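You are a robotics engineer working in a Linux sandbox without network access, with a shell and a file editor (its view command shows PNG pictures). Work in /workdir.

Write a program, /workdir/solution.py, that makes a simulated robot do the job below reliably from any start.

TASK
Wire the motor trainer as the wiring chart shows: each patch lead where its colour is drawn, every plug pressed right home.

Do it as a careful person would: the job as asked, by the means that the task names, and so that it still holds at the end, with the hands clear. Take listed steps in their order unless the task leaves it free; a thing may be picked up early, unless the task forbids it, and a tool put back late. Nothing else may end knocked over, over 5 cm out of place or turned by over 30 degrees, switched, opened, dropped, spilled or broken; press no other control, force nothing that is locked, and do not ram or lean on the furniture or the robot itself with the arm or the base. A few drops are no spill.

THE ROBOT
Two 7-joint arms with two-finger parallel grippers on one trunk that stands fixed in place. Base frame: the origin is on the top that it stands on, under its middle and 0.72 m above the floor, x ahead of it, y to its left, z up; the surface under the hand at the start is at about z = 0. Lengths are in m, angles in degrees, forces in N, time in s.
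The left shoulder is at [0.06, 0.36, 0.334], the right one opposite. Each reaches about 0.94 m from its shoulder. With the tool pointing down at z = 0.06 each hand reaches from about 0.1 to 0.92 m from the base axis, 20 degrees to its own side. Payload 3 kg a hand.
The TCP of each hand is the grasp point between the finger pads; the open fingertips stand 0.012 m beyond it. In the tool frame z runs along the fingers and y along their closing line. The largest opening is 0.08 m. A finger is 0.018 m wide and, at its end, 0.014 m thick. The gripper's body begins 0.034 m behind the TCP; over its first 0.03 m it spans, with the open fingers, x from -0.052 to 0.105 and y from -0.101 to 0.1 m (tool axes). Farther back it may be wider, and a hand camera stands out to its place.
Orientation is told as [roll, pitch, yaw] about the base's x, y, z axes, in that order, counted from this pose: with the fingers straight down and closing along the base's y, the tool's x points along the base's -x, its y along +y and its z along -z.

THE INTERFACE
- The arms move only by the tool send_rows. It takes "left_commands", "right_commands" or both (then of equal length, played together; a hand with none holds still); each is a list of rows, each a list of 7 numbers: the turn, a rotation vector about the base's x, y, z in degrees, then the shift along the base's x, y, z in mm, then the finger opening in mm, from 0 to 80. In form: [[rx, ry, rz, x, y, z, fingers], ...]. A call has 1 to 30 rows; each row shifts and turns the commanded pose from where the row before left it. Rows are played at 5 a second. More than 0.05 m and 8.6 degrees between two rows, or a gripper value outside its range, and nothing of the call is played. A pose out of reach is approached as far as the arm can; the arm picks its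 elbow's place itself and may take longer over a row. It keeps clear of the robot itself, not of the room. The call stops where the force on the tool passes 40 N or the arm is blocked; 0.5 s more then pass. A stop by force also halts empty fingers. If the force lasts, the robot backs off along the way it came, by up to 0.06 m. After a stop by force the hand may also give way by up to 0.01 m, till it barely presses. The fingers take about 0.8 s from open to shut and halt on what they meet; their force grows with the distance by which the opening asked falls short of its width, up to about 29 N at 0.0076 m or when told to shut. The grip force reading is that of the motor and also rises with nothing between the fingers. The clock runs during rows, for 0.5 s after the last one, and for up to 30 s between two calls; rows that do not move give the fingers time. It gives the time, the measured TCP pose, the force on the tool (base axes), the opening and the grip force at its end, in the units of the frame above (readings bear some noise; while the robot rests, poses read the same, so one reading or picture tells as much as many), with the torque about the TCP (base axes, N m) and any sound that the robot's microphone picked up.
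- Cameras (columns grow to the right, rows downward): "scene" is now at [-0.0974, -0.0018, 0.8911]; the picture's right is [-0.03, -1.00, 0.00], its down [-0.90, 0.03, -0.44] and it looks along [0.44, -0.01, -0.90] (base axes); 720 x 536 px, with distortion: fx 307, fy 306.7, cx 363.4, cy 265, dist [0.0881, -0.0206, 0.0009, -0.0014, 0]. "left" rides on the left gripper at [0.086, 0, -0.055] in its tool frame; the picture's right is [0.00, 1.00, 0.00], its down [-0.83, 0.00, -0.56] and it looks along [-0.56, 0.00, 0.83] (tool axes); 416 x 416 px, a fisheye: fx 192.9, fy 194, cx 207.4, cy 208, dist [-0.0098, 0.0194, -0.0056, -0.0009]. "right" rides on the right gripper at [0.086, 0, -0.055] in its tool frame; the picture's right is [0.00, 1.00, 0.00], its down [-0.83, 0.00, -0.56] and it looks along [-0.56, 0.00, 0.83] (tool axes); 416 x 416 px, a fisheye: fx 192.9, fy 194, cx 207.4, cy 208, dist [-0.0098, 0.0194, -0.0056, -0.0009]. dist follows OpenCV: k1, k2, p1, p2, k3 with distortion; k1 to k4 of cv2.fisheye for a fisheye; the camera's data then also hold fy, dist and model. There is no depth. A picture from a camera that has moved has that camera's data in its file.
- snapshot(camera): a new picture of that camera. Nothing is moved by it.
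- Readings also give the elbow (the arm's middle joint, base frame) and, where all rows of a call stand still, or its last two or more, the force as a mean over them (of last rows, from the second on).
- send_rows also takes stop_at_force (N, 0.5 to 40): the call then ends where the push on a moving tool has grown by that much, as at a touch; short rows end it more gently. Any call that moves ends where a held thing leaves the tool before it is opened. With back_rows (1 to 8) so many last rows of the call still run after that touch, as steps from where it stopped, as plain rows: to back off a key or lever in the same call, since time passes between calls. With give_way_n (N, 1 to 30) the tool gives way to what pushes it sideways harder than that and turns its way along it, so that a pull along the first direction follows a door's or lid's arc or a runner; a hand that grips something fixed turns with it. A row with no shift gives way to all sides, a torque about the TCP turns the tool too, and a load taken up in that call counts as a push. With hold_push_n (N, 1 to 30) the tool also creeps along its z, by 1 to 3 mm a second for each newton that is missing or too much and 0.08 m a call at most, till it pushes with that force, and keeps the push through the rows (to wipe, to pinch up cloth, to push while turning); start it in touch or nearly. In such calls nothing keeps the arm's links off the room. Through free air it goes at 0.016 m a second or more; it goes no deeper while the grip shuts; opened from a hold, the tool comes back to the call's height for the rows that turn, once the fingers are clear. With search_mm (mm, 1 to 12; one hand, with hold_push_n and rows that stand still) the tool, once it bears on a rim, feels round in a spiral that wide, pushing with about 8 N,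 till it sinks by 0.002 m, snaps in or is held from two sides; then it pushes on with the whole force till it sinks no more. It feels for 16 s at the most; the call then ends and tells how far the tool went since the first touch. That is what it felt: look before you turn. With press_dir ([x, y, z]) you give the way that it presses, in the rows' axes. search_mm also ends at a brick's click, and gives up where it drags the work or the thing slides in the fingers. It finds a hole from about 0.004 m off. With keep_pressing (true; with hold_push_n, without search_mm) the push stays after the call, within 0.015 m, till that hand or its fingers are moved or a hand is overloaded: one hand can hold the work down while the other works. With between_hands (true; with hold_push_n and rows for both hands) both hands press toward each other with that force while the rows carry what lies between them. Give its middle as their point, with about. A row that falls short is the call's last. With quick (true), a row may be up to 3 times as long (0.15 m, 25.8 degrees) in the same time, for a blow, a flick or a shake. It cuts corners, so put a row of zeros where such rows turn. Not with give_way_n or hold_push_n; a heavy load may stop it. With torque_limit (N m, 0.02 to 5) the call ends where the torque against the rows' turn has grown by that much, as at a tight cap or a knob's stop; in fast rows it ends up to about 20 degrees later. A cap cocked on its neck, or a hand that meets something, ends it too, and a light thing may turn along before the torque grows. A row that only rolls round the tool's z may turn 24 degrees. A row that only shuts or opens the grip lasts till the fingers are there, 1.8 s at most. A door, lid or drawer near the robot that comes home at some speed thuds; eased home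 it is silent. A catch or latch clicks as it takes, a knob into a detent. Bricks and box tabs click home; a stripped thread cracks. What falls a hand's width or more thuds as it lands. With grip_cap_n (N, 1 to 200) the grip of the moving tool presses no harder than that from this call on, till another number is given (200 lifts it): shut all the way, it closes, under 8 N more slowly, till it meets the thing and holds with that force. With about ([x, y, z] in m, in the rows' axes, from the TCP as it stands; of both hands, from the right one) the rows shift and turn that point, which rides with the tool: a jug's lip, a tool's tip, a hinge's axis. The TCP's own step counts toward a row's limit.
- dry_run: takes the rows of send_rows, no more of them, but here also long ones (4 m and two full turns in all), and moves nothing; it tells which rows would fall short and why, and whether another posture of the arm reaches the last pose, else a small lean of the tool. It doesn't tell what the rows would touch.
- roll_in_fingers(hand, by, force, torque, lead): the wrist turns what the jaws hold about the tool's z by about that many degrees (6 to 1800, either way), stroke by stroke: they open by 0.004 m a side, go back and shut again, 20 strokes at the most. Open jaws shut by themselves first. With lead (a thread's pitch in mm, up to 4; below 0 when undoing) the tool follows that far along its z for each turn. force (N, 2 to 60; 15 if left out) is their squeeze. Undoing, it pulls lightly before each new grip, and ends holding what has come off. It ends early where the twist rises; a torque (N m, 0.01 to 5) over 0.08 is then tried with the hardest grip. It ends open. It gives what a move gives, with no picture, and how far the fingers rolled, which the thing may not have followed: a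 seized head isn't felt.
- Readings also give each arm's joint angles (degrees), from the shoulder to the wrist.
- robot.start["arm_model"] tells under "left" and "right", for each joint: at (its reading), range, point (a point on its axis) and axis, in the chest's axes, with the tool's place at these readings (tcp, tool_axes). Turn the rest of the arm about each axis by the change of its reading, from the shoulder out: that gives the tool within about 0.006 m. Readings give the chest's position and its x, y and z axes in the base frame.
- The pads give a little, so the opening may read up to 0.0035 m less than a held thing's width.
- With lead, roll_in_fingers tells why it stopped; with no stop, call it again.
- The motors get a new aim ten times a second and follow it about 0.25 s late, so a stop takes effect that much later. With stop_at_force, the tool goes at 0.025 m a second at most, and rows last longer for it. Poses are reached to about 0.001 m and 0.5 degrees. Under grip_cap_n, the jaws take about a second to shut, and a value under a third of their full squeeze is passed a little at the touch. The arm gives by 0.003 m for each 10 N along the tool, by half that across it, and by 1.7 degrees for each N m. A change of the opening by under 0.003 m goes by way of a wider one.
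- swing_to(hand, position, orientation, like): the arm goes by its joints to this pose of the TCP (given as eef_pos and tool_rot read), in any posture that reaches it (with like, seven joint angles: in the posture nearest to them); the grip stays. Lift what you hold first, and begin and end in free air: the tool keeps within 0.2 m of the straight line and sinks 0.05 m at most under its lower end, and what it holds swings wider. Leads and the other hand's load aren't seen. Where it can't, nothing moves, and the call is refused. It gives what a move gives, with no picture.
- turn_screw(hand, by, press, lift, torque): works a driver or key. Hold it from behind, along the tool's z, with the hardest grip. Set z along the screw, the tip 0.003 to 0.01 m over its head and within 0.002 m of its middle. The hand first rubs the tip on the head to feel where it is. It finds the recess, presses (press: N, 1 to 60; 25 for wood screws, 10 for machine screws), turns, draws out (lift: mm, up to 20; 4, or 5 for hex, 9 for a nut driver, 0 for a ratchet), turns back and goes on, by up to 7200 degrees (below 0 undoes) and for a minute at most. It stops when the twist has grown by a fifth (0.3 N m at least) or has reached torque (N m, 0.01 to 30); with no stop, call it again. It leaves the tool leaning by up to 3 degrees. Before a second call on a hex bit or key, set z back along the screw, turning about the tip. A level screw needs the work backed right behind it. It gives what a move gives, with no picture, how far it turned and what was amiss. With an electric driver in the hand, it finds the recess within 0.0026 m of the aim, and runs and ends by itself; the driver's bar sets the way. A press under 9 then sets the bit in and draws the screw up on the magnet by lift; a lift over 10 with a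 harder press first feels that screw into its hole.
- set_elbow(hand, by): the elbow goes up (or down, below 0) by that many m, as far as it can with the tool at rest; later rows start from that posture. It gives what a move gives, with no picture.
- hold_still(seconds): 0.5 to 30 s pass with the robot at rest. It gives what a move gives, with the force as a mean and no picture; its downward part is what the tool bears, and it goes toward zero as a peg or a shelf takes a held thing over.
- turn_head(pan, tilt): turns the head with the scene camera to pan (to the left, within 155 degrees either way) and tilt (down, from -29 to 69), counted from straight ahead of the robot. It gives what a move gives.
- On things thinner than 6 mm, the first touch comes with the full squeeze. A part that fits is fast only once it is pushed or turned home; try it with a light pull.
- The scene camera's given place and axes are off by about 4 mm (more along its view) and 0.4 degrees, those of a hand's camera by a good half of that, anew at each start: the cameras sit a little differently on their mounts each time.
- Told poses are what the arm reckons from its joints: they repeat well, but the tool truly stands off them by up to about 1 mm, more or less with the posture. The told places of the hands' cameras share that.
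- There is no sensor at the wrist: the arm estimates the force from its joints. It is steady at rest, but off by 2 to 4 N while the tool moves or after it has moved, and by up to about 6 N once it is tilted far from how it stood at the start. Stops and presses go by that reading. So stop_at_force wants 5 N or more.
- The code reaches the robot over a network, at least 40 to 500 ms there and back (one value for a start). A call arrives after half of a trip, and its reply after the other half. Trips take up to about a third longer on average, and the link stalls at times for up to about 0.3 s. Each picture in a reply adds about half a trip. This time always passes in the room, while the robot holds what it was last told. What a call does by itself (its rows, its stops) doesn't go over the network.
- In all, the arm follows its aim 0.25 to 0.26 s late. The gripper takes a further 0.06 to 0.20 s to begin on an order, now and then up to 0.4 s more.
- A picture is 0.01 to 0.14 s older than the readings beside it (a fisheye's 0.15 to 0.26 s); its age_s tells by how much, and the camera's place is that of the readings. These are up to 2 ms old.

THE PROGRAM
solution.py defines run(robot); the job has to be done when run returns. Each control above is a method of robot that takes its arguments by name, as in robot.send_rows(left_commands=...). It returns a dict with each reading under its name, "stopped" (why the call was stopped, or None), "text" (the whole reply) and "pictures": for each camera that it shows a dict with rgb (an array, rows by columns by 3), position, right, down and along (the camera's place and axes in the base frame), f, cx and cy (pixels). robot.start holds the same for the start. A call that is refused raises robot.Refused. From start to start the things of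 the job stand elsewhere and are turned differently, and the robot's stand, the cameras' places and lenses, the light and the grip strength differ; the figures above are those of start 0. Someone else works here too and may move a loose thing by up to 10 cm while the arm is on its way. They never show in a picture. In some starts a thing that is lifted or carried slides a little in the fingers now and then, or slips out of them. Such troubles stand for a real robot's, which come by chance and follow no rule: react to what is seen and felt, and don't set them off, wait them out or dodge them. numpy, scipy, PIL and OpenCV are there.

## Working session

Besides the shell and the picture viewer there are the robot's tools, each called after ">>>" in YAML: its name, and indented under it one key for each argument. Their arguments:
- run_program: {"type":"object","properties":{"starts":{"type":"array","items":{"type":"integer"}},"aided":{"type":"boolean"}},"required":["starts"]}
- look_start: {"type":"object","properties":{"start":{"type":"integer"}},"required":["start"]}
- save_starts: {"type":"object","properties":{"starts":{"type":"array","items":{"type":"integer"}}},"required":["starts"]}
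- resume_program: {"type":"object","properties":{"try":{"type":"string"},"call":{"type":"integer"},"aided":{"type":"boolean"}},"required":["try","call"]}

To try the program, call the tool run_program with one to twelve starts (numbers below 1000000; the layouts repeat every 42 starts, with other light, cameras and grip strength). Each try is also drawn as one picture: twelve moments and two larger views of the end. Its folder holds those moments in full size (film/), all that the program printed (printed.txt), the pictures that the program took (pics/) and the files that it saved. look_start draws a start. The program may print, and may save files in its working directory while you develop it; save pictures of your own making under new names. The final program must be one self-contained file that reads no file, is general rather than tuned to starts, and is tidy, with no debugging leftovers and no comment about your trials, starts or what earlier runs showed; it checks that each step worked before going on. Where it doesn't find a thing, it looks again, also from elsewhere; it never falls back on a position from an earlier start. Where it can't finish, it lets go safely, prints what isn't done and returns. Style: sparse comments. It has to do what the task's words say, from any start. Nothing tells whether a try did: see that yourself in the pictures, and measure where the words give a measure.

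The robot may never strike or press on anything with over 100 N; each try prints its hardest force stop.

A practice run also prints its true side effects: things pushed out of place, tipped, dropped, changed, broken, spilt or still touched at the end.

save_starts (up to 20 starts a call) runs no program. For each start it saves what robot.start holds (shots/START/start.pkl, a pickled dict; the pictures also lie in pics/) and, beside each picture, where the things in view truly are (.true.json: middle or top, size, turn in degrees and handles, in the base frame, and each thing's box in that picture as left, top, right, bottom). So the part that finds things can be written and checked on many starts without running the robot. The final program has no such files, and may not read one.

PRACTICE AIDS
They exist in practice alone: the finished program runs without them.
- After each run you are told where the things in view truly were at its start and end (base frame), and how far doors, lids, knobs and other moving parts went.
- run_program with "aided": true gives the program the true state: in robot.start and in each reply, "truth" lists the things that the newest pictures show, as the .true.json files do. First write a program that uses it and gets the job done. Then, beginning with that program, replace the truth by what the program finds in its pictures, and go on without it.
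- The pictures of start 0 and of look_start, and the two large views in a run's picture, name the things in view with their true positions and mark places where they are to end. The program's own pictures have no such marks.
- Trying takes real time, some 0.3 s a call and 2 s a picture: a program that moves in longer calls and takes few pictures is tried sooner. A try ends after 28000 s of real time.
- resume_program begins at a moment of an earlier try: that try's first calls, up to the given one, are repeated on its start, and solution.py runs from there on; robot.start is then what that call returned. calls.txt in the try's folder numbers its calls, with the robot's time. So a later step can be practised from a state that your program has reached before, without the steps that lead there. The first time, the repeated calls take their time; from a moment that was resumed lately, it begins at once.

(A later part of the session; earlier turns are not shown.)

```bash
cd /workdir && sed -n 1,340p src/d_task.py
```

```text
PARK = {"left": (0.5, 0.44, 0.42), "right": (0.5, -0.44, 0.42)}
HOLD, LEAN, STANDOFF = 0.021, 15.0, 0.06
TABLE = flat_grid(np.arange(0.04, 0.62, 0.0015), np.arange(-0.44, 0.52, 0.0015), 0.003)
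Grasp = namedtuple("Grasp", "cost hand q p R gap down plug")


def holding(held, face, pin, side):
    """The tool pose that puts a held plug at (face, pin), with the fingers closing along `side`."""
    R = frame(pin, side) @ frame(held.pin, Y).T
    return face - R @ held.face, R


def moved(plug, p, R):
    return Plug(p + R @ plug.face, R @ plug.pin, plug.score)


def relative(plug, p, R):
    return Plug((plug.face - p) @ R, plug.pin @ R, plug.score)


def finger_corners(gap):
    return np.array([(x, s * y, 0.012) for x in (-0.009, 0.009) for s in (-1, 1) for y in (gap / 2, gap / 2 + 0.014)])


UPRIGHT = Plug(HOLD * turn(Y, LEAN) @ Z, turn(Y, LEAN) @ Z)


class Job(Mover):
    def __init__(self, robot):
        super().__init__(robot)
        self.cameras = {name: Camera() for name in ("scene", *HANDS)}
        self.wiring = {}
        self.trainer_for = {}
        self.parked = {}
        self.loose = {colour: [] for colour in COLOURS}
        self.strewn = {colour: np.zeros(TABLE.shape[:2], bool) for colour in COLOURS}
        self.views = []
        self.held = {}
        self.failures = dict.fromkeys(COLOURS, 0)

    # Looking

    def view_of(self, picture, name):
        arms = [self.arms[h].spheres(self.joints(h)[None], self.gap(h)) for h in HANDS]
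        robot = np.concatenate([centres[0] for centres, _ in arms]), np.concatenate([radii for _, radii in arms])
        return View(picture, self.cameras[name], robot).survey(self.room)

    def look(self, name):
        return self.view_of(self.robot.snapshot(camera=name)["pictures"][name], name)

    def park(self, hand):
        if hand not in self.parked:
            self.parked[hand] = self.postures(hand, [(np.array(PARK[hand]), DOWN)], other=False)[0][0]
        if norm(self.pose(hand)[0] - PARK[hand]) > 0.01:
            self.swing(hand, self.parked[hand], floor=0.18)

    def look_from(self, hand, q):
        self.park(OTHER[hand])
        self.swing(hand, q, floor=0.17)
        self.settle(hand)
        return self.look(hand)

    def viewpoint(self, target, away=0.24, hands=HANDS, earlier=()):
        """A hand and a posture from which its camera sees the target well, and not as it was seen before."""
        poses, costs = [], []
        for _ in range(300):
            sight = unit(np.r_[self.rng.normal(size=2) * 0.35, -1])
            R = frame(sight, heading(self.rng.uniform(0, 360))) @ turn(Y, self.rng.uniform(0, 28))
            eye = target - away * sight
            if self.room.distance(target + np.linspace(0.1, 1, 10)[:, None] * (eye - target)).min() > 0.003:
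                repeat = max([0] + [1 - norm(unit(target - view.position) - sight) / 0.5 for view in earlier])
                poses.append((eye - R @ [0.086, 0, -0.055], R))
                costs.append(4 * (1 + sight[2]) + 2 * (1 + R[2, 2]) + 0.4 * R[0, 0] + 3 * repeat)
        order = np.argsort(costs)
        for batch in (order[:10], order[10:40], order[40:120]):
            best = (np.inf, None, None)
            for hand in hands if len(batch) else ():
                Q, cost = self.postures(hand, [poses[i] for i in batch], other=self.parked[OTHER[hand]])
                cost += np.array(costs)[batch]
                if cost.min() < best[0]:
                    best = (cost.min(), hand, Q[cost.argmin()])
            if best[1]:
                return best[1:]
        raise Trouble("no place to look from")

    def study(self):
        """Finds the trainer and the chart, reads the chart and measures the cameras on the sockets."""
        room = self.room
        view = self.view_of(self.robot.start["pictures"]["scene"], "scene")
        for head in (None, None, (0, 60), (10, 52), (-10, 66)):
            room.trainer = find_trainer(view)
            if room.trainer is not None:
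                learn_white(view, room)
            room.chart = find_chart(view)
            if self.parked and room.trainer is not None and room.chart is not None:
                self.wiring = read_chart(view.survey(room), room.chart)
                if self.wiring:
                    break
            for hand in HANDS:
                if room.chart is None:
                    self.shift(hand, Z * max(0.36 - self.pose(hand)[0][2], 0))
                self.park(hand)
            if head:
                self.now = self.robot.turn_head(pan=head[0], tilt=head[1])
            view = self.look("scene")
        else:
            raise Trouble("the trainer or its chart could not be made out")
        for hand in HANDS:
            self.measure_camera(hand)
        room.trainer = np.mean(list(self.trainer_for.values()), 0)
        for colour in COLOURS:
            self.loose[colour] = []
        for side in (1, -1):
            self.views = self.views[-1:]
            self.survey(room.on_trainer((-0.06, 0.23 * side), 0), away=0.27)
            for colour in COLOURS:
                if len(self.loose[colour]) < 2:
                    self.loose[colour] += self.search(colour, self.loose[colour])

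    def measure_camera(self, hand):
        side = 1 if hand == "left" else -1
        views = []
        for yaw, pitch, height in ((0, 20, 0.17), (-60 * side, 20, 0.15), (0, 0, 0.15), (80 * side, 20, 0.15),
                                   (30, 10, 0.2), (-30, 10, 0.2), (0, 25, 0.14)):
            poses = []
            for change in (0, 15, -15, 30, -30):
                R = turn(Z, self.room.trainer[2] + yaw + change) @ turn(Y, pitch) @ DOWN
                for back in (0.01 + 0.002 * (20 - pitch), -0.02):
                    poses.append((self.room.on_trainer((0, 0), height) - back * unit(R[:, 0] * [1, 1, 0]), R))
            Q, cost = self.postures(hand, poses, other=self.parked[OTHER[hand]])
            cost += 0.15 * np.arange(len(poses))
            if np.isfinite(cost.min()):
                views.append(self.look_from(hand, Q[cost.argmin()]))
            if len(views) >= 4:
                seen = find_trainer(views[0])
                pose = calibrate(views, self.room.trainer if seen is None else seen)
                if pose is not None:
                    self.room.trainer = self.trainer_for[hand] = pose
                    learn_white(views[0], self.room)
                    self.views = [views[0].survey(self.room)]
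                    return
        raise Trouble(f"the {hand} camera does not show the sockets")

    def survey(self, target, **options):
        """Looks at a part of the table and notes where cords lie."""
        view = self.look_from(*self.viewpoint(target, earlier=self.views, **options))
        self.views = self.views[-2:] + [view]
        near = norm(TABLE - view.position) < 0.36
        near[near] = view.sees(TABLE[near]) & (self.room.trainer_distance(TABLE[near]) > 0.003)
        for colour in COLOURS:
            self.strewn[colour][near] = view.read(view.likeness(colour), TABLE[near]) > -0.2

    def seated(self, colour):
        return [name for name in self.wiring[colour] if name in self.room.filled]

    def cord_length(self, colour):
        return max(CORD, 2.25 * norm(np.subtract(*(SOCKETS[name] for name in self.wiring[colour]))))

    def hanging(self, colour):
        """The height at which a lead is carried with its other plug hanging clear of everything."""
        return self.cord_length(colour) + 0.17

    def search(self, colour, known=()):
        seated = [Plug(self.room.socket(name), -Z) for name in self.seated(colour)]
        known = [*known, *seated]

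        def within(P):
            ok = (P[:, 1] > -0.42) & (P[:, 0] > 0.02) & (norm(P[:, :2] - self.room.trainer[:2]) < 0.6)
            for plug in known:
                ok &= norm(P - plug.middle) < self.cord_length(colour) + 0.06
            return ok

        return find_plugs(self.views, colour, self.room, within, 2 - len(known), known)

    def locate(self, colour):
        """Looks for a lead's loose plugs, first where they were last seen and then all round."""
        seated = self.seated(colour)
        places = [self.room.on_trainer(xy, z) for xy, z in (
            ((-0.03, 0.22), 0), ((-0.03, -0.22), 0), ((0, 0), 0.04), ((-0.17, 0), 0), ((0.08, 0.2), 0),
            ((0.08, -0.2), 0), ((-0.12, 0.35), 0), ((-0.1, -0.33), 0))]
        marks = TABLE[self.strewn[colour]]
        if self.loose[colour]:
            last = np.mean([plug.middle for plug in self.loose[colour]], 0) * [1, 1, 0]
        else:
            last = np.median(marks, 0) if len(marks) else places[0]
        if seated:
            socket = self.room.socket(seated[0]) * [1, 1, 0]
            last = socket + unit(last - socket) * min(norm(last - socket), 0.85 * self.cord_length(colour))
        found = []
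        for target in [last, last] + sorted(places, key=lambda place: norm(place - last)):
            if found:
                target = found[0].middle
            try:
                self.survey(target)
            except Trouble:
                continue
            before, found = found, self.search(colour)
            if len(found) + len(seated) == 2 or (found and before):
                break
        self.loose[colour] = found
        return found

    def overlaid(self, colour):
        """How much the cords of other loose leads lie across this one."""
        under = self.strewn[colour]
        gaps = np.zeros_like(under)
        for angle in np.radians(np.arange(0, 180, 15)):
            ends = [np.round(n * np.array([np.cos(angle), np.sin(angle)])).astype(int) for n in (4, 7)]
            gaps |= np.all([np.roll(under, s * end, (0, 1)) for end in ends for s in (1, -1)], 0)
        return sum((gaps & ~under & self.strewn[c]).sum() for c in COLOURS if c != colour and not self.seated(c))

    # Picking up

    def grasp_poses(self, colour, plug, towing):
        """Ways to take a plug from the side that leave room for the fingers, with their costs."""
        u = plug.pin
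        if not towing and u[2] < -0.4 and min(plug.at(PIN)[2], self.room.trainer_distance(plug.at(PIN))) < 0.012:
            return []
        downward = frame(u, -Z if abs(u[2]) < 0.97 else X)[:, 0]
        rolls = [0] if plug.at(0.01)[2] < 0.009 else [0, 15, -15, 35, -35, 60, -60, 90, -90]
        if towing:
            styles = list(product((1, -1), (0, -12, -24, -36, 12, 24, 36, 48)))
        else:
            styles = [(1, lean) for lean in (0, -10, -20, -32, 6, 12, 20, 27)] + [(-1, lean) for lean in (-8, -18, -32)]
        rows = []
        for roll, (way, lean), bite in product(rolls, styles, (0.007, 0.0054, 0.0044, 0.0036, 0.003)):
            down = turn(u, roll) @ downward
            c, s = np.cos(np.radians(lean)), np.sin(np.radians(lean))
            R = frame(c * down + s * u, way * u)
            lowest = plug.face + (bite - 0.012 * c - 0.009 * abs(s)) * down
            spots = [(0.003 + 0.009 * c - 0.012 * s + (bite + RADIUS) * max(s / c, 0), (0.022, 0.015, 0.01))]
            spots += [(along - 0.009 * s, (0.024, 0.017)) for along in (-0.006, -0.02) if towing]
            cost = abs(lean) / 25 + abs(roll) / 60 + (0.007 - bite) * 100 + (0 if towing or way > 0 else 0.5)
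            rows += [(cost + (gaps[0] - gap) * 50 + 0.4 * (towing and along > 0), lowest + along * u, R, gap, down)
                     for along, gaps in spots for gap in gaps]
        others = [other.at(np.arange(0, -0.03, -0.004)) for plugs in self.loose.values() for other in plugs
                  if 0.006 < norm(other.middle - plug.middle) < 0.1]
        others = np.concatenate(others + [np.full((1, 3), 9.0)])
        cords = TABLE[np.any([self.strewn[c] for c in COLOURS if c != colour and not self.seated(c)]
                             + [np.zeros_like(self.strewn[colour])], 0)]
        cords = cords[norm(cords - plug.face) < 0.06]
        shapes = {gap: (hand_spheres(gap)[FINGERS], finger_corners(gap)) for gap in {row[3] for row in rows}}
        cost, p, R, gap = (np.array([row[i] for row in rows]) for i in range(4))
        balls, corners = (np.array([shapes[g][i] for g in gap]) for i in range(2))
        P, tips = (p[:, None] + a[..., :3] @ np.swapaxes(R, 1, 2) for a in (balls, corners))
        floor = np.minimum(tips[..., 2], self.room.trainer_distance(tips)).min(1)
        free = (self.room.distance(P) - balls[..., 3]).min(1)
        beside = (norm(P[:, :, None] - others).min(2) - balls[..., 3] - RADIUS).min(1)
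        local = np.abs((cords - p[:, None]) @ R)
        caught = ((local[..., 0] < 0.01) & (local[..., 1] < gap[:, None] / 2 + 0.014) & (local[..., 2] < 0.014)).sum(1)
        cost += np.maximum(0.003 - beside, 0) * 200 + 2 * ramp(caught, 2, 12)
        cost[(floor < 0.0007) | (free < 0.0012) | (beside < -0.001)] = np.inf
        best = {}
        for i in np.argsort(cost)[:np.isfinite(cost).sum()]:
            best.setdefault(R[i].tobytes(), (cost[i], *rows[i][1:]))
        return list(best.values())

    def plan_grasp(self, colour, plug, hands, towing=False):
        options = self.grasp_poses(colour, plug, towing)[:24]
        best = None
        for hand in hands if options else ():
            Q, costs = self.postures(hand, [o[1:3] for o in options], gap=0.022, other=self.parked[OTHER[hand]])
            costs += [o[0] for o in options]
            for i in np.argsort(costs)[:np.isfinite(costs).sum()]:
                _, p, R, gap, down = options[i]
                q = self.follow(hand, Q[i], p - 0.06 * down, R)
                if q is not None and self.clearance(hand, q[None], gap, self.parked[OTHER[hand]])[0] > 0.003:
                    if best is None or costs[i] < best.cost:
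                        best = Grasp(costs[i], hand, q, p, R, gap, down, plug)
                    break
        return best

    def pick(self, colour, grasp, towing=False):
        """Takes a last look from just above, then grips and lifts the plug."""
        hand = grasp.hand
        self.park(OTHER[hand])
        for _ in range(3):
            if abs(self.opening[hand] - grasp.gap) > 0.001:
                self.grip(hand, grasp.gap)
            self.swing(hand, grasp.q, floor=0.15)
            self.settle(hand)
            view = self.look(hand)
            clues = [(v, v.likeness(colour)) for v in self.views[-2:] + [view]]
            plug = fit_plug(clues, grasp.plug, self.room)
            total, most = plug_evidence(clues[-1:], plug.face[None], plug.pin[None])
            if total[0] < 0.45 * max(most[0], 0.5):
                self.views = [view]
                self.loose[colour] = self.search(colour)
                if not self.loose[colour]:
                    raise Trouble(f"the {colour} plug is not where it was")
                plug = min(self.loose[colour], key=lambda p: norm(p.face - grasp.plug.face))
            self.loose[colour] = [p for p in self.loose[colour] if norm(p.middle - plug.middle) > 0.01] + [plug]
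            before, grasp = grasp, self.plan_grasp(colour, plug, [hand], towing)
            if grasp is None:
                raise Trouble(f"no room to take the {colour} plug")
            if norm(grasp.p - before.p) < 0.015 and np.abs(grasp.q - before.q)[3:].max() < 0.5:
                break
        else:
            raise Trouble(f"the {colour} plug could not be made out")
        self.views = []
        self.line(hand, grasp.p - 0.022 * grasp.down, grasp.R, grasp.gap)
        if self.line(hand, grasp.p, stop_at_force=7):
            if norm(self.pose(hand)[0] - grasp.p) > 0.002:
                raise Trouble(f"the fingers met something beside the {colour} plug")
            self.shift(hand, -0.0007 * grasp.down)
        width = self.grip(hand, 0)
        held = relative(plug, *self.pose(hand))
        by_pin = held.face @ held.pin < -0.005
        if not (0.0019 < width < 0.0052 if by_pin else 0.008 < width < 0.0135):
            raise Trouble(f"the {colour} plug was missed")
        self.loose[colour].remove(plug)
        self.held[hand] = Plug(held.face * [1, 0, 1], unit(held.pin * [1, 0, 1]))
        self.shift(hand, -0.04 * grasp.down)
        self.rise(hand, 0.11 if towing or self.seated(colour) else self.hanging(colour))
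        self.check_hold(hand)

    def check_hold(self, hand):
        if self.gap(hand) < 0.0012:
            del self.held[hand]
            raise Trouble("the plug slipped out of the fingers")

    # Laying down

    def tether(self, colour):
        """The point that the far end of the cord is tied to, and how far from it a hand may go."""
        if self.seated(colour):
            return dict(anchor=self.room.socket(self.seated(colour)[0]) + 0.045 * Z,
                        reach=self.cord_length(colour) - 0.04)
        return {}

    def good_places(self, colour, places, ahead=0.03):
        """Of pairs of a cost and a lying plug, the plugs that are clear of things and easy to take, best first."""
        cords = np.any([self.strewn[c] for c in COLOURS if c != colour], 0)
        free = cv2.distanceTransform((~cords).astype(np.uint8), cv2.DIST_L2, 3) * 0.0015
        ranked = []
        for cost, plug in places:
            P = plug.at(np.arange(ahead, -0.05, -0.01))
            if (P[:, :2] > (0.12, -0.41)).all() and (P[:, :2] < (0.55, 0.45)).all() and self.room.distance(P).min() > 0.03:
```

```bash
cd /workdir && sed -n 340,700p src/d_task.py; cat dev.py off.py tr.sh ed.py lg.py
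```

```text
            if (P[:, :2] > (0.12, -0.41)).all() and (P[:, :2] < (0.55, 0.45)).all() and self.room.distance(P).min() > 0.03:
                i, j = np.round((P - TABLE[0, 0])[:, :2] / 0.0015).astype(int).T
                ranked.append((cost + 3 * ramp(free[i, j], 0.035, 0.005).mean(), plug))
        rated = []
        for cost, plug in sorted(ranked, key=lambda pair: pair[0])[:40]:
            grasp = self.plan_grasp(colour, plug, HANDS) if len(rated) < 8 else None
            if grasp:
                rated.append((cost + 0.5 * grasp.cost, plug))
        return [plug for _, plug in sorted(rated, key=lambda pair: pair[0])]

    def put_down(self, colour, hand):
        """Lays the held plug where it is easy to take by its pin."""
        held, tether = self.held[hand], self.tether(colour)
        here = moved(held, *self.pose(hand))
        root = tether["anchor"] if tether else self.loose[colour][0].at(-BODY) if self.loose[colour] else here.at(-0.15)
        places = []
        for _ in range(500):
            way = heading(self.rng.uniform(0, 360))
            away = self.rng.uniform(0.1, self.cord_length(colour) - (0.06 if tether else -0.12))
            face, bend = root * [1, 1, 0] + away * way + RADIUS * Z, self.rng.uniform(-60, 60)
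            plug = Plug(face, turn(Z, bend) @ way)
            places.append((4 * norm(face - here.face) + (bend / 60) ** 2 + 0.3 * norm(plug.pin - here.pin), plug))
        for place in self.good_places(colour, places):
            side = np.cross(Z, place.pin)
            poses = [holding(held, place.face, turn(side, dip) @ place.pin, sign * side)
                     for dip in (0, 15, 30, 45, 60) for sign in (1, -1)]
            p, R = next((pose for pose in poses if pose[1][2, 2] < -0.8), min(poses, key=lambda pose: pose[1][2, 2]))
            ends = np.r_[finger_corners(0.02), held.at(np.array([PIN, 0, -BODY]))] @ R.T + p
            p = p + Z * (0.002 - (ends[:, 2] - np.r_[[0] * 8, 0.002, RADIUS, RADIUS]).min())
            (q,), (cost,) = self.postures(hand, [(p, R)], gap=0.02, other=self.parked[OTHER[hand]])
            height = max(self.pose(hand)[0][2] * (not tether), 0.12)
            over = [(p + t * (height - p[2]) * Z, R) for t in (0.3, 0.6, 1)]
            path = self.trace(hand, q, over) if np.isfinite(cost) else None
            if path is not None and self.route(hand, path[-1], floor=height - 0.05, **tether):
                self.swing(hand, path[-1], floor=height - 0.05, **tether)
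                self.line(hand, p + 0.015 * Z, R)
                self.line(hand, p, stop_at_force=7)
                self.loose[colour].append(place)
                self.let_go(hand)
                return
        raise Trouble(f"no place to lay the {colour} plug")

    def trail(self, colour, hand, socket):
        """Lets the hanging plug down beside the trainer and draws it straight on the way to the socket."""
        target, length = self.room.socket(socket) * [1, 1, 0], self.cord_length(colour)
        places = []
        for yaw, away in product(range(0, 360, 10), (0.19, 0.21, 0.23)):
            plug = Plug(target + away * heading(yaw) + RADIUS * Z, heading(yaw))
            way = target + SOCKET_TOP * Z + np.arange(0.01, 0.15, 0.02)[:, None] * plug.pin
            crowded = sum(ramp(norm(self.room.socket(name) - way).min(), 0.04, 0.015)
                          for name in NAMES if name != socket)
            near = ramp(self.room.trainer_distance(plug.at(-BODY - CONE)), 0.1, 0.04)
            if self.room.distance(plug.at(0.09)) > 0.03 and -0.4 < plug.at(0.07)[1] < 0.45:
                places.append((10 * (away - 0.19) + 1.5 * near + crowded, plug))
        for place in self.good_places(colour, places, ahead=0.07):
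            away = norm((place.face - target)[:2])
            low = np.sqrt(max((length - 0.04) ** 2 - away ** 2, 0.125 ** 2))
            steps = ((0, 0.136), (0, low), (away - 0.08, low), (away + 0.04, length - 0.06),
                     (away + 0.065, length + 0.05), (away + 0.065, self.hanging(colour)))
            for R, q in self.plan_insertion(hand, socket, place.pin):
                points = [target + d * place.pin + z * Z for d, z in steps]
                path = self.trace(hand, q, [(p, R) for p in points])
                if path is not None and self.clearance(hand, path).min() > 0.01 and self.route(hand, path[-1], 0.38):
                    self.swing(hand, path[-1], floor=self.hanging(colour) - 0.06)
                    self.check_hold(hand)
                    self.through(hand, points[-2::-1], step=0.018)
                    self.loose[colour] = [place]
                    return R
        raise Trouble(f"no room to let the {colour} lead down")

    # Handing over

    def taking_pose(self, plug, R, roll, back=0.0):
        """The pose that takes a plug by its body, rolled about it from the side opposite to the tool R."""
        R = frame(plug.pin, turn(plug.pin, roll) @ R[:, 2]) @ turn(Y, -LEAN)
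        return plug.at(-HOLD) - back * R[:, 2], R

    def taking_roll(self, giver):
        """Crossed hands pass a plug most exactly, but not every grip leaves room for that."""
        own, other, rooms = hand_spheres(0.012), hand_spheres(0.026), {}
        for roll in (90, 50, 25):
            p, R = self.taking_pose(self.held[giver], np.eye(3), roll)
            apart = norm((p + other[:, :3] @ R.T)[:, None] - own[:, :3]) - other[:, 3:] - own[:, 3]
            rooms[roll] = min(apart[~FINGERS].min(), apart[:, ~FINGERS].min(), 0.009)
        return max(rooms, key=rooms.get)

    def plan_meeting(self, colour, giver):
        """Postures in which the giver shows the plug's rear end to the other hand."""
        taker, rng, tether = OTHER[giver], self.rng, self.tether(colour)
        length, held, roll = self.cord_length(colour), self.held[giver], self.taking_roll(giver)
        dip = 44 + 0.5 * np.degrees(np.arcsin(held.pin[2]))
        floor = 0.12 if tether else self.hanging(colour) - 0.08
        for _ in range(6):
            options = []
            while len(options) < 200:
                if tether:
                    face = tether["anchor"] + rng.uniform((-0.08, -0.14, 0.06), (0.16, 0.14, 0.15))
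                else:
                    face = self.room.on_trainer((0, 0), floor + 0.06) + rng.uniform((0, -0.08, 0), (0.09, 0.08, 0.04))
                way = turn(Z, (90 if giver == "left" else -90) + rng.uniform(-45, 45))
                way = way @ turn(Y, dip + rng.uniform(-13, 13)) @ turn(X, rng.uniform(-30, 30))
                plug = Plug(face, way[:, 0])
                if tether and norm(plug.at(-0.07) - tether["anchor"]) > length - 0.09:
                    continue
                give = min((holding(held, face, plug.pin, s * way[:, 1]) for s in (1, -1)), key=lambda pose: pose[1][2, 2])
                sign = rng.choice((1, -1))
                takes = [self.taking_pose(plug, give[1], sign * angle, back)
                         for angle, back in ((roll, 0), (roll, STANDOFF), (90, STANDOFF))]
                cost = 0.3 * takes[2][1][0, 0]
                for hand, (p, R) in ((giver, give), (taker, takes[0])):
                    wrist = p - 0.3 * R[:, 2]
                    cost += 15 * max(0.38 - norm(wrist - self.arms[hand].points[1]), 0) + 1 + R[2, 2]
                    cost += 20 * max(0.12 - self.room.distance(np.array([wrist, p - 0.07 * R[:, 2]])).min(), 0)
                options.append((cost, give, takes, sign))
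            options = sorted(options, key=lambda option: option[0])[:45]
            Q, cost = self.postures(giver, [o[1] for o in options], other=self.parked[taker])
            Q2, cost2 = self.postures(taker, [o[2][0] for o in options], gap=0.026, other=False)
            cost += cost2 + [0.5 * o[0] for o in options]
            for i in np.argsort(cost)[:np.isfinite(cost).sum()]:
                _, (p, R), takes, sign = options[i]
                path, back = self.trace(taker, Q2[i], takes[1:]), self.follow(giver, Q[i], p - 0.06 * R[:, 2], R)
                if path is not None and back is not None and self.clearance(taker, path, 0.026, Q[i], True).min() > 0.008:
                    if self.route(giver, Q[i], floor, **tether):
                        return Q[i], floor, path[-1], sign * roll
        raise Trouble("no place for the hands to meet")

    def see_in_hand(self, view, colour, hand):
        """Where the plug sits in a hand that holds its pin. The pads keep it in the tool's middle plane."""
        held, (p, R) = self.held[hand], self.pose(hand)
        view.dark[:] = 0
        clues, across = [(view, view.likeness(colour))], np.cross(held.pin, Y)

        def unpack(x):
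            U = np.cos(x[:, 2:]) * held.pin + np.sin(x[:, 2:]) * across
            return p + (held.at(0.01) + (x[:, :1] - 0.01) * U + x[:, 1:2] * np.cross(U, Y)) @ R.T, U @ R.T

        for spread in np.array([(0.003, 0.003, 0.25), (0.004, 0.005, 1.2)]):
            def score(x, blur):
                return plug_evidence(clues, *unpack(x), blur)[0] - 0.01 * ((x / spread) ** 2).sum(1)

            x, _ = climb(lambda x: score(x, 0.002), np.zeros(3), spread, 6, 300)
            x, _ = climb(lambda x: score(x, 0), x, (0.001, 0.001, 0.08), 7, 80)
            F, U = unpack(x[None])
            total, most = plug_evidence(clues, F, U)
            note("in hand", x, total[0] / max(most[0], 0.3))
            if total[0] > 0.35 * max(most[0], 0.3):
                self.held[hand] = relative(Plug(F[0], U[0]), p, R)
                if abs(x[2]) > 0.45:
                    raise Trouble(f"the {colour} plug has turned in the fingers")
                return Plug(F[0], U[0])
        raise Trouble(f"the {colour} plug is not to be seen in the hand")

    def hand_over(self, colour, giver):
        taker = OTHER[giver]
        q, floor, ready, roll = self.plan_meeting(colour, giver)
        self.swing(giver, q, floor=floor, **self.tether(colour))
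        self.check_hold(giver)
        self.grip(taker, 0.026)
        self.swing(taker, ready, floor=0.17)
        self.settle(taker)
        self.check_hold(giver)
        plug = self.see_in_hand(self.look(taker), colour, giver)
        note("roll", roll)
        if abs(roll) < 90:
            self.line(taker, *self.taking_pose(plug, self.pose(giver)[1], roll, STANDOFF))
        p, R = self.taking_pose(plug, self.pose(giver)[1], roll)
        self.line(taker, p - 0.032 * R[:, 2], R)
        if self.line(taker, p, stop_at_force=8):
            raise Trouble("the hands met something")
        if not 0.009 < self.grip(taker, 0) < 0.0128:
            raise Trouble(f"the {colour} plug was not taken over")
        self.held[taker] = UPRIGHT
        del self.held[giver]
        self.grip(giver, 0.022)
        self.shift(giver, -0.06 * self.aim[giver][1][:, 2])
        self.park(giver)
        self.check_hold(taker)

    # Plugging in

    def plan_insertion(self, hand, socket, cord=np.zeros(3)):
        """Turns of the tool that suit a socket, best first, each with the posture high over it."""
        poses = [holding(UPRIGHT, self.room.socket(socket), -Z, heading(yaw)) for yaw in range(0, 360, 15)]
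        Q, cost = self.postures(hand, poses, gap=0.02, other=self.parked[OTHER[hand]], skip=socket)
        cost += [0.3 * R[:, 0] @ cord for _, R in poses]
        plans = [(poses[i][1], self.follow(hand, Q[i], poses[i][0] + 0.08 * Z, poses[i][1]))
                 for i in np.argsort(cost)[:min(np.isfinite(cost).sum(), 6)]]
        return [plan for plan in plans if plan[1] is not None]

    def press(self, hand, home):
        """Presses down until the plug bears. Tells how far it stayed short of home."""
        self.line(hand, home - 0.011 * Z, stop_at_force=15)
        self.snapped |= "snap" in self.now["text"]
        note("short", self.pose(hand)[0] - home, self.snapped)
        return self.pose(hand)[0][2] - home[2]

    def insert(self, colour, hand, socket):
        if self.seated(colour):
            plans = self.plan_insertion(hand, socket)
            if not plans:
                raise Trouble(f"no room over socket {socket}")
            R, q = plans[0]
            self.swing(hand, q, floor=0.12, **self.tether(colour))
        else:
            R = self.trail(colour, hand, socket)
        face = place_layout(self.trainer_for[hand])[NAMES.index(socket)]
        home = np.r_[face[:2], SOCKET_TOP] - R @ UPRIGHT.face
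        self.line(hand, home + (PIN + 0.012) * Z, R, rest=1)
        self.check_hold(hand)
        self.look(hand)
        self.snapped = False
        short = self.press(hand, home)
        if short > 0.01:
            self.send(hand, [[0] * 7] * 3, hold_push_n=14, search_mm=5, press_dir=[0, 0, -1])
            self.snapped |= "snap" in self.now["text"]
            self.aim[hand] = self.pose(hand)
            home = np.r_[self.pose(hand)[0][:2], home[2]]
            short = self.pose(hand)[0][2] - home[2]
        if short < 0.01 and not (self.snapped and short < 0.001):
            short = self.press(hand, home)
        if not self.snapped:
            self.shift(hand, 0.07 * Z)
            raise Trouble(f"the {colour} plug did not go into socket {socket}")
        self.room.filled[socket] = colour
        self.let_go(hand)

    def let_go(self, hand):
        self.held.pop(hand, None)
        self.aim[hand] = self.pose(hand)
        self.grip(hand, 0.02)
        self.shift(hand, 0.11 * Z, rest=1)
        self.views = [self.look(hand)]

    # The whole job

    def seat_plug(self, colour):
        plugs = self.locate(colour)
        note(colour, [(p.face, p.pin, round(p.score, 2)) for p in plugs])
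        if not plugs:
            raise Trouble(f"no loose {colour} plug is to be seen")
        free = [name for name in self.wiring[colour] if name not in self.room.filled]
        socket = min(free, key=lambda name: norm(self.room.socket(name) - plugs[0].face) - 3 * abs(SOCKETS[name][1]))
        givers = [hand for hand in HANDS if self.plan_insertion(OTHER[hand], socket)]
        for towing, hands in ((False, givers), (True, HANDS)):
            grasps = [g for g in (self.plan_grasp(colour, plug, hands, towing) for plug in plugs) if g]
            if grasps:
                grasp = min(grasps, key=lambda g: g.cost)
                self.pick(colour, grasp, towing)
                if towing:
                    return self.put_down(colour, grasp.hand)
                self.hand_over(colour, grasp.hand)
                return self.insert(colour, OTHER[grasp.hand], socket)
        raise Trouble(f"no way to take a {colour} plug")

    def withdraw(self, hand):
        """Opens a hand, backs it away and parks it, as far as that can be done."""
        self.held.pop(hand, None)
        if norm(self.pose(hand)[0] - PARK[hand]) < 0.01:
            return
        self.aim[hand] = p, R = self.pose(hand)
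        if self.opening[hand] == 0:
            self.grip(hand, self.gap(hand) + 0.008)
        for way in (-R[:, 2], Z - R[:, 2], Z):
            q = self.follow(hand, self.joints(hand), p + 0.05 * unit(way), R)
            if q is not None and np.diff(self.clearance(hand, np.array([self.joints(hand), q])))[0] > -0.002:
                with suppress(Trouble):
                    self.shift(hand, 0.05 * unit(way))
                break
        for height in (0.2, 0.3, 0.4):
            with suppress(Trouble):
                self.rise(hand, height)
                return self.park(hand)

    def recover(self, colour):
        """Frees the hands after a step has failed."""
        for hand in sorted(HANDS, key=lambda h: h in self.held):
            if hand in self.held and self.gap(hand) > 0.0012:
                self.aim[hand] = self.pose(hand)
                with suppress(Trouble):
                    self.put_down(colour, hand)
            self.withdraw(hand)
        self.views = []

    def urgency(self, colour):
        places = [plug.face for plug in self.loose[colour]]
        away = self.room.trainer_distance(np.array(places)).mean() if places else 0.5
        return away + 0.5 * ramp(self.overlaid(colour), 3, 12) - len(self.seated(colour)) + 0.3 * self.failures[colour]

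    def work(self):
        self.study()
        note(self.wiring, self.room.trainer, self.room.chart, {c: len(p) for c, p in self.loose.items()})
        for _ in range(30):
            todo = [colour for colour in COLOURS if len(self.seated(colour)) < 2 and self.failures[colour] < 3]
            if not todo:
                break
            note({c: (self.overlaid(c), round(float(self.urgency(c)), 2)) for c in todo})
            colour = min(todo, key=self.urgency)
            try:
                self.seat_plug(colour)
            except Trouble as trouble:
                print(trouble)
                self.failures[colour] += 1
                self.recover(colour)
        self.views = []
        for _ in range(2):
            self.survey(self.room.on_trainer((0, 0)))
        for hand in HANDS:
            self.park(hand)
        self.look("scene")


def run(robot):
    Job(robot).work()


class Spy:
    """Development only: logs every call."""
    def __init__(self, robot):
        self.r = robot; self.start = robot.start; self.Refused = robot.Refused
        self.log = []; self.last = robot.start; self.n = 0; self.job = None; self.states = {}
        self.out = open('trace.txt', 'w')
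        import time; self.time = time; self.t0 = time.time()
    def note(self, *a):
        with np.printoptions(precision=4, suppress=True, linewidth=300, legacy='1.25'):
            print('[%d %.0fs %.0fr]' % (self.n, self.last.get('clock', 0), self.time.time() - self.t0), *a, file=self.out); self.out.flush()
    def keep(self):
        import pickle, zlib
        def plain(v):
            if isinstance(v, (Plug, Room, Arm, Camera)): return ('@', type(v).__name__, {k: plain(x) for k, x in v.__dict__.items() if k != 'grid'})
            if isinstance(v, dict): return {k: plain(x) for k, x in v.items() if k not in ('pictures', 'truth')}
            if isinstance(v, list): return [plain(x) for x in v]
            return v
        self.states[self.n] = zlib.compress(pickle.dumps({k: plain(v) for k, v in self.job.__dict__.items() if k not in ('robot', 'views')}))
    def __getattr__(self, name):
        def call(**k):
            import sys
            f = sys._getframe(1); names = []
            while f and f.f_code.co_name not in ('run', 'work'): names.append(f.f_code.co_name); f = f.f_back
            tag = '>'.join(n for n in names[::-1] if n not in ('seat_plug', 'look', 'send', 'look_from', 'shift', '_seat', 'wire'))
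            try: r = getattr(self.r, name)(**k)
            except self.Refused as e:
                self.n += 1; self.keep(); self.note('REFUSED', name, tag, str(e)[:300], k if name == 'swing_to' else ''); raise
            self.n += 1
            if name == 'snapshot':
                self.keep()
                self.log.append((tag, k['camera'], dict(pictures=r['pictures'], n=self.n)))
                self.note('snap', len(self.log) - 1, k['camera'], tag)
            else:
                self.last = r
                h = k.get('hand') or ('left' if 'left_commands' in k else 'right')
                heard = [l for l in r['text'].split('\n') if 'heard' in l]
                self.note('   ', tag, h[0], r[h + '_eef_pos'], [round(a) for a in r[h + '_tool_rot']], 'F', r[h + '_ft_force'], 'gap', r[h + '_finger_gap'], *heard, (r['stopped'] or '')[:90], *[l[:200] for l in r['text'].split('\n') if 'short' in l or 'reach' in l])
            return r
        return call
    def save(self):
        import pickle
        self.keep()
        pickle.dump(self.log, open('log.pkl', 'wb')); pickle.dump(self.states, open('states.pkl', 'wb'))


def revive(blob):
    import pickle, zlib
    def back(v):
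        if isinstance(v, tuple) and len(v) == 3 and isinstance(v[0], str) and v[0] == '@':
            o = globals()[v[1]].__new__(globals()[v[1]]); o.__dict__.update(back(v[2]))
            if v[1] == 'Camera': o.grid = None
            return o
        if isinstance(v, dict): return {k: back(x) for k, x in v.items()}
        if isinstance(v, list): return [back(x) for x in v]
        return v
    d = back(pickle.loads(zlib.decompress(blob)))
    class R: start = dict(d['now'], arm_model=None)
    job = Job.__new__(Job)
    real = Mover.__init__; Mover.__init__ = lambda s, r: None
    Job.__init__(job, None); Mover.__init__ = real
    job.__dict__.update(d); job.views = []
    return job


RESUME = None
_seat0 = Job.seat_plug
def _seat(self, *a, **k):
    if isinstance(self.robot, Spy): self.robot.keep(); note('=====', *a)
    return _seat0(self, *a, **k)
Job.seat_plug = _seat
_trouble = Trouble.__init__
def _tr(self, *a):
    _trouble(self, *a)
    if 'SPY' in globals(): SPY.note('TROUBLE', *a); SPY.states.setdefault(SPY.n, None) or SPY.keep()
Trouble.__init__ = _tr
def run(robot):
    global note, SPY
    SPY = spy = Spy(robot); note = spy.note
    try:
        if RESUME:
            import base64
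            spy.job = job = revive(base64.b64decode(RESUME[1])); job.robot = spy; spy.n = RESUME[0]
            job.study = lambda: None
            job.study = type('S', (), {'__call__': lambda s: job.__dict__.pop('study')})()
        else: spy.job = job = Job(spy)
        job.work()
    except Exception:
        import traceback; spy.note(traceback.format_exc()); print(traceback.format_exc()[-300:])
    spy.save()
# offline access to a logged run: from off import *; job,view=at('runs/X',snap_index)
import pickle,numpy as np
exec(''.join(open('/workdir/'+f).read() for f in ('src/a_core.py','src/b_vision.py','src/c_motion.py','src/d_task.py','dev.py')))
note=lambda *a:print(*a)
np.set_printoptions(precision=4,suppress=True,linewidth=200,legacy='1.25')
_c={}
def load(run):
    if run not in _c: _c[run]=pickle.load(open(run+'/log.pkl','rb')),pickle.load(open(run+'/states.pkl','rb'))
    return _c[run]
def state(run,n):
    j=revive(load(run)[1][n]); j.robot=None; return j
def at(run,i):
    t,c,r=load(run)[0][i]; j=state(run,r['n']); return j,j.view_of(r['pictures'][c],c)
#!/bin/sh
# tr.sh RUN from to : compact trace
awk -v a=${2:-0} -v b=${3:-99999} '{n=substr($1,2)+0; if (substr($1,1,1)!="[" || (n>=a && n<=b)) print}' $1/trace.txt | grep -v -e 'settle' -e '>park>' -e '^  ' -e "^\[[^]]*\] {" | sed -e 's/ [0-9]*r\]/]/' -e 's/    */ /g' -e 's/array//g' -e 's/stopped in row.*hand): //' | cut -c1-${4:-170}
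# helper: replace a whole method / text in src files
import re
def rep(f,old,new):
    s=open('src/'+f).read(); assert s.count(old)==1,(s.count(old),old); open('src/'+f,'w').write(s.replace(old,new))
def method(f,name,new):
    s=open('src/'+f).read(); m=re.search(r'^( *)def %s\('%name,s,re.M); ind=m.group(1)
    e=re.compile(r'\n\n+(?= {0,%d}\S)'%len(ind)).search(s,m.end()); end=e.start()+1 if e else len(s)
    new=new.strip('\n')+'\n' if new.strip() else ''
    if not new: end=e.end()
    open('src/'+f,'w').write(s[:m.start()]+new+s[end:])
import sys,pickle,numpy as np
from grid import *
L=pickle.load(open(sys.argv[1]+'/log.pkl','rb'))
sel=eval(sys.argv[2]) if len(sys.argv)>2 else range(len(L))
ims=[];lb=[]
for i in sel:
    t,c,r=L[i][:3]; im=(r['pictures'][c] if 'pictures' in r else r)['rgb'][...,::-1]
    if c=='scene': im=cv2.resize(im[60:340,220:500],(416,416),interpolation=cv2.INTER_CUBIC)
    ims.append(im); lb.append(f'{i} {t} {c}')
grid(ims,int(sys.argv[3]) if len(sys.argv)>3 else 4,'v/a.png',float(sys.argv[4]) if len(sys.argv)>4 else 1,lb)
```

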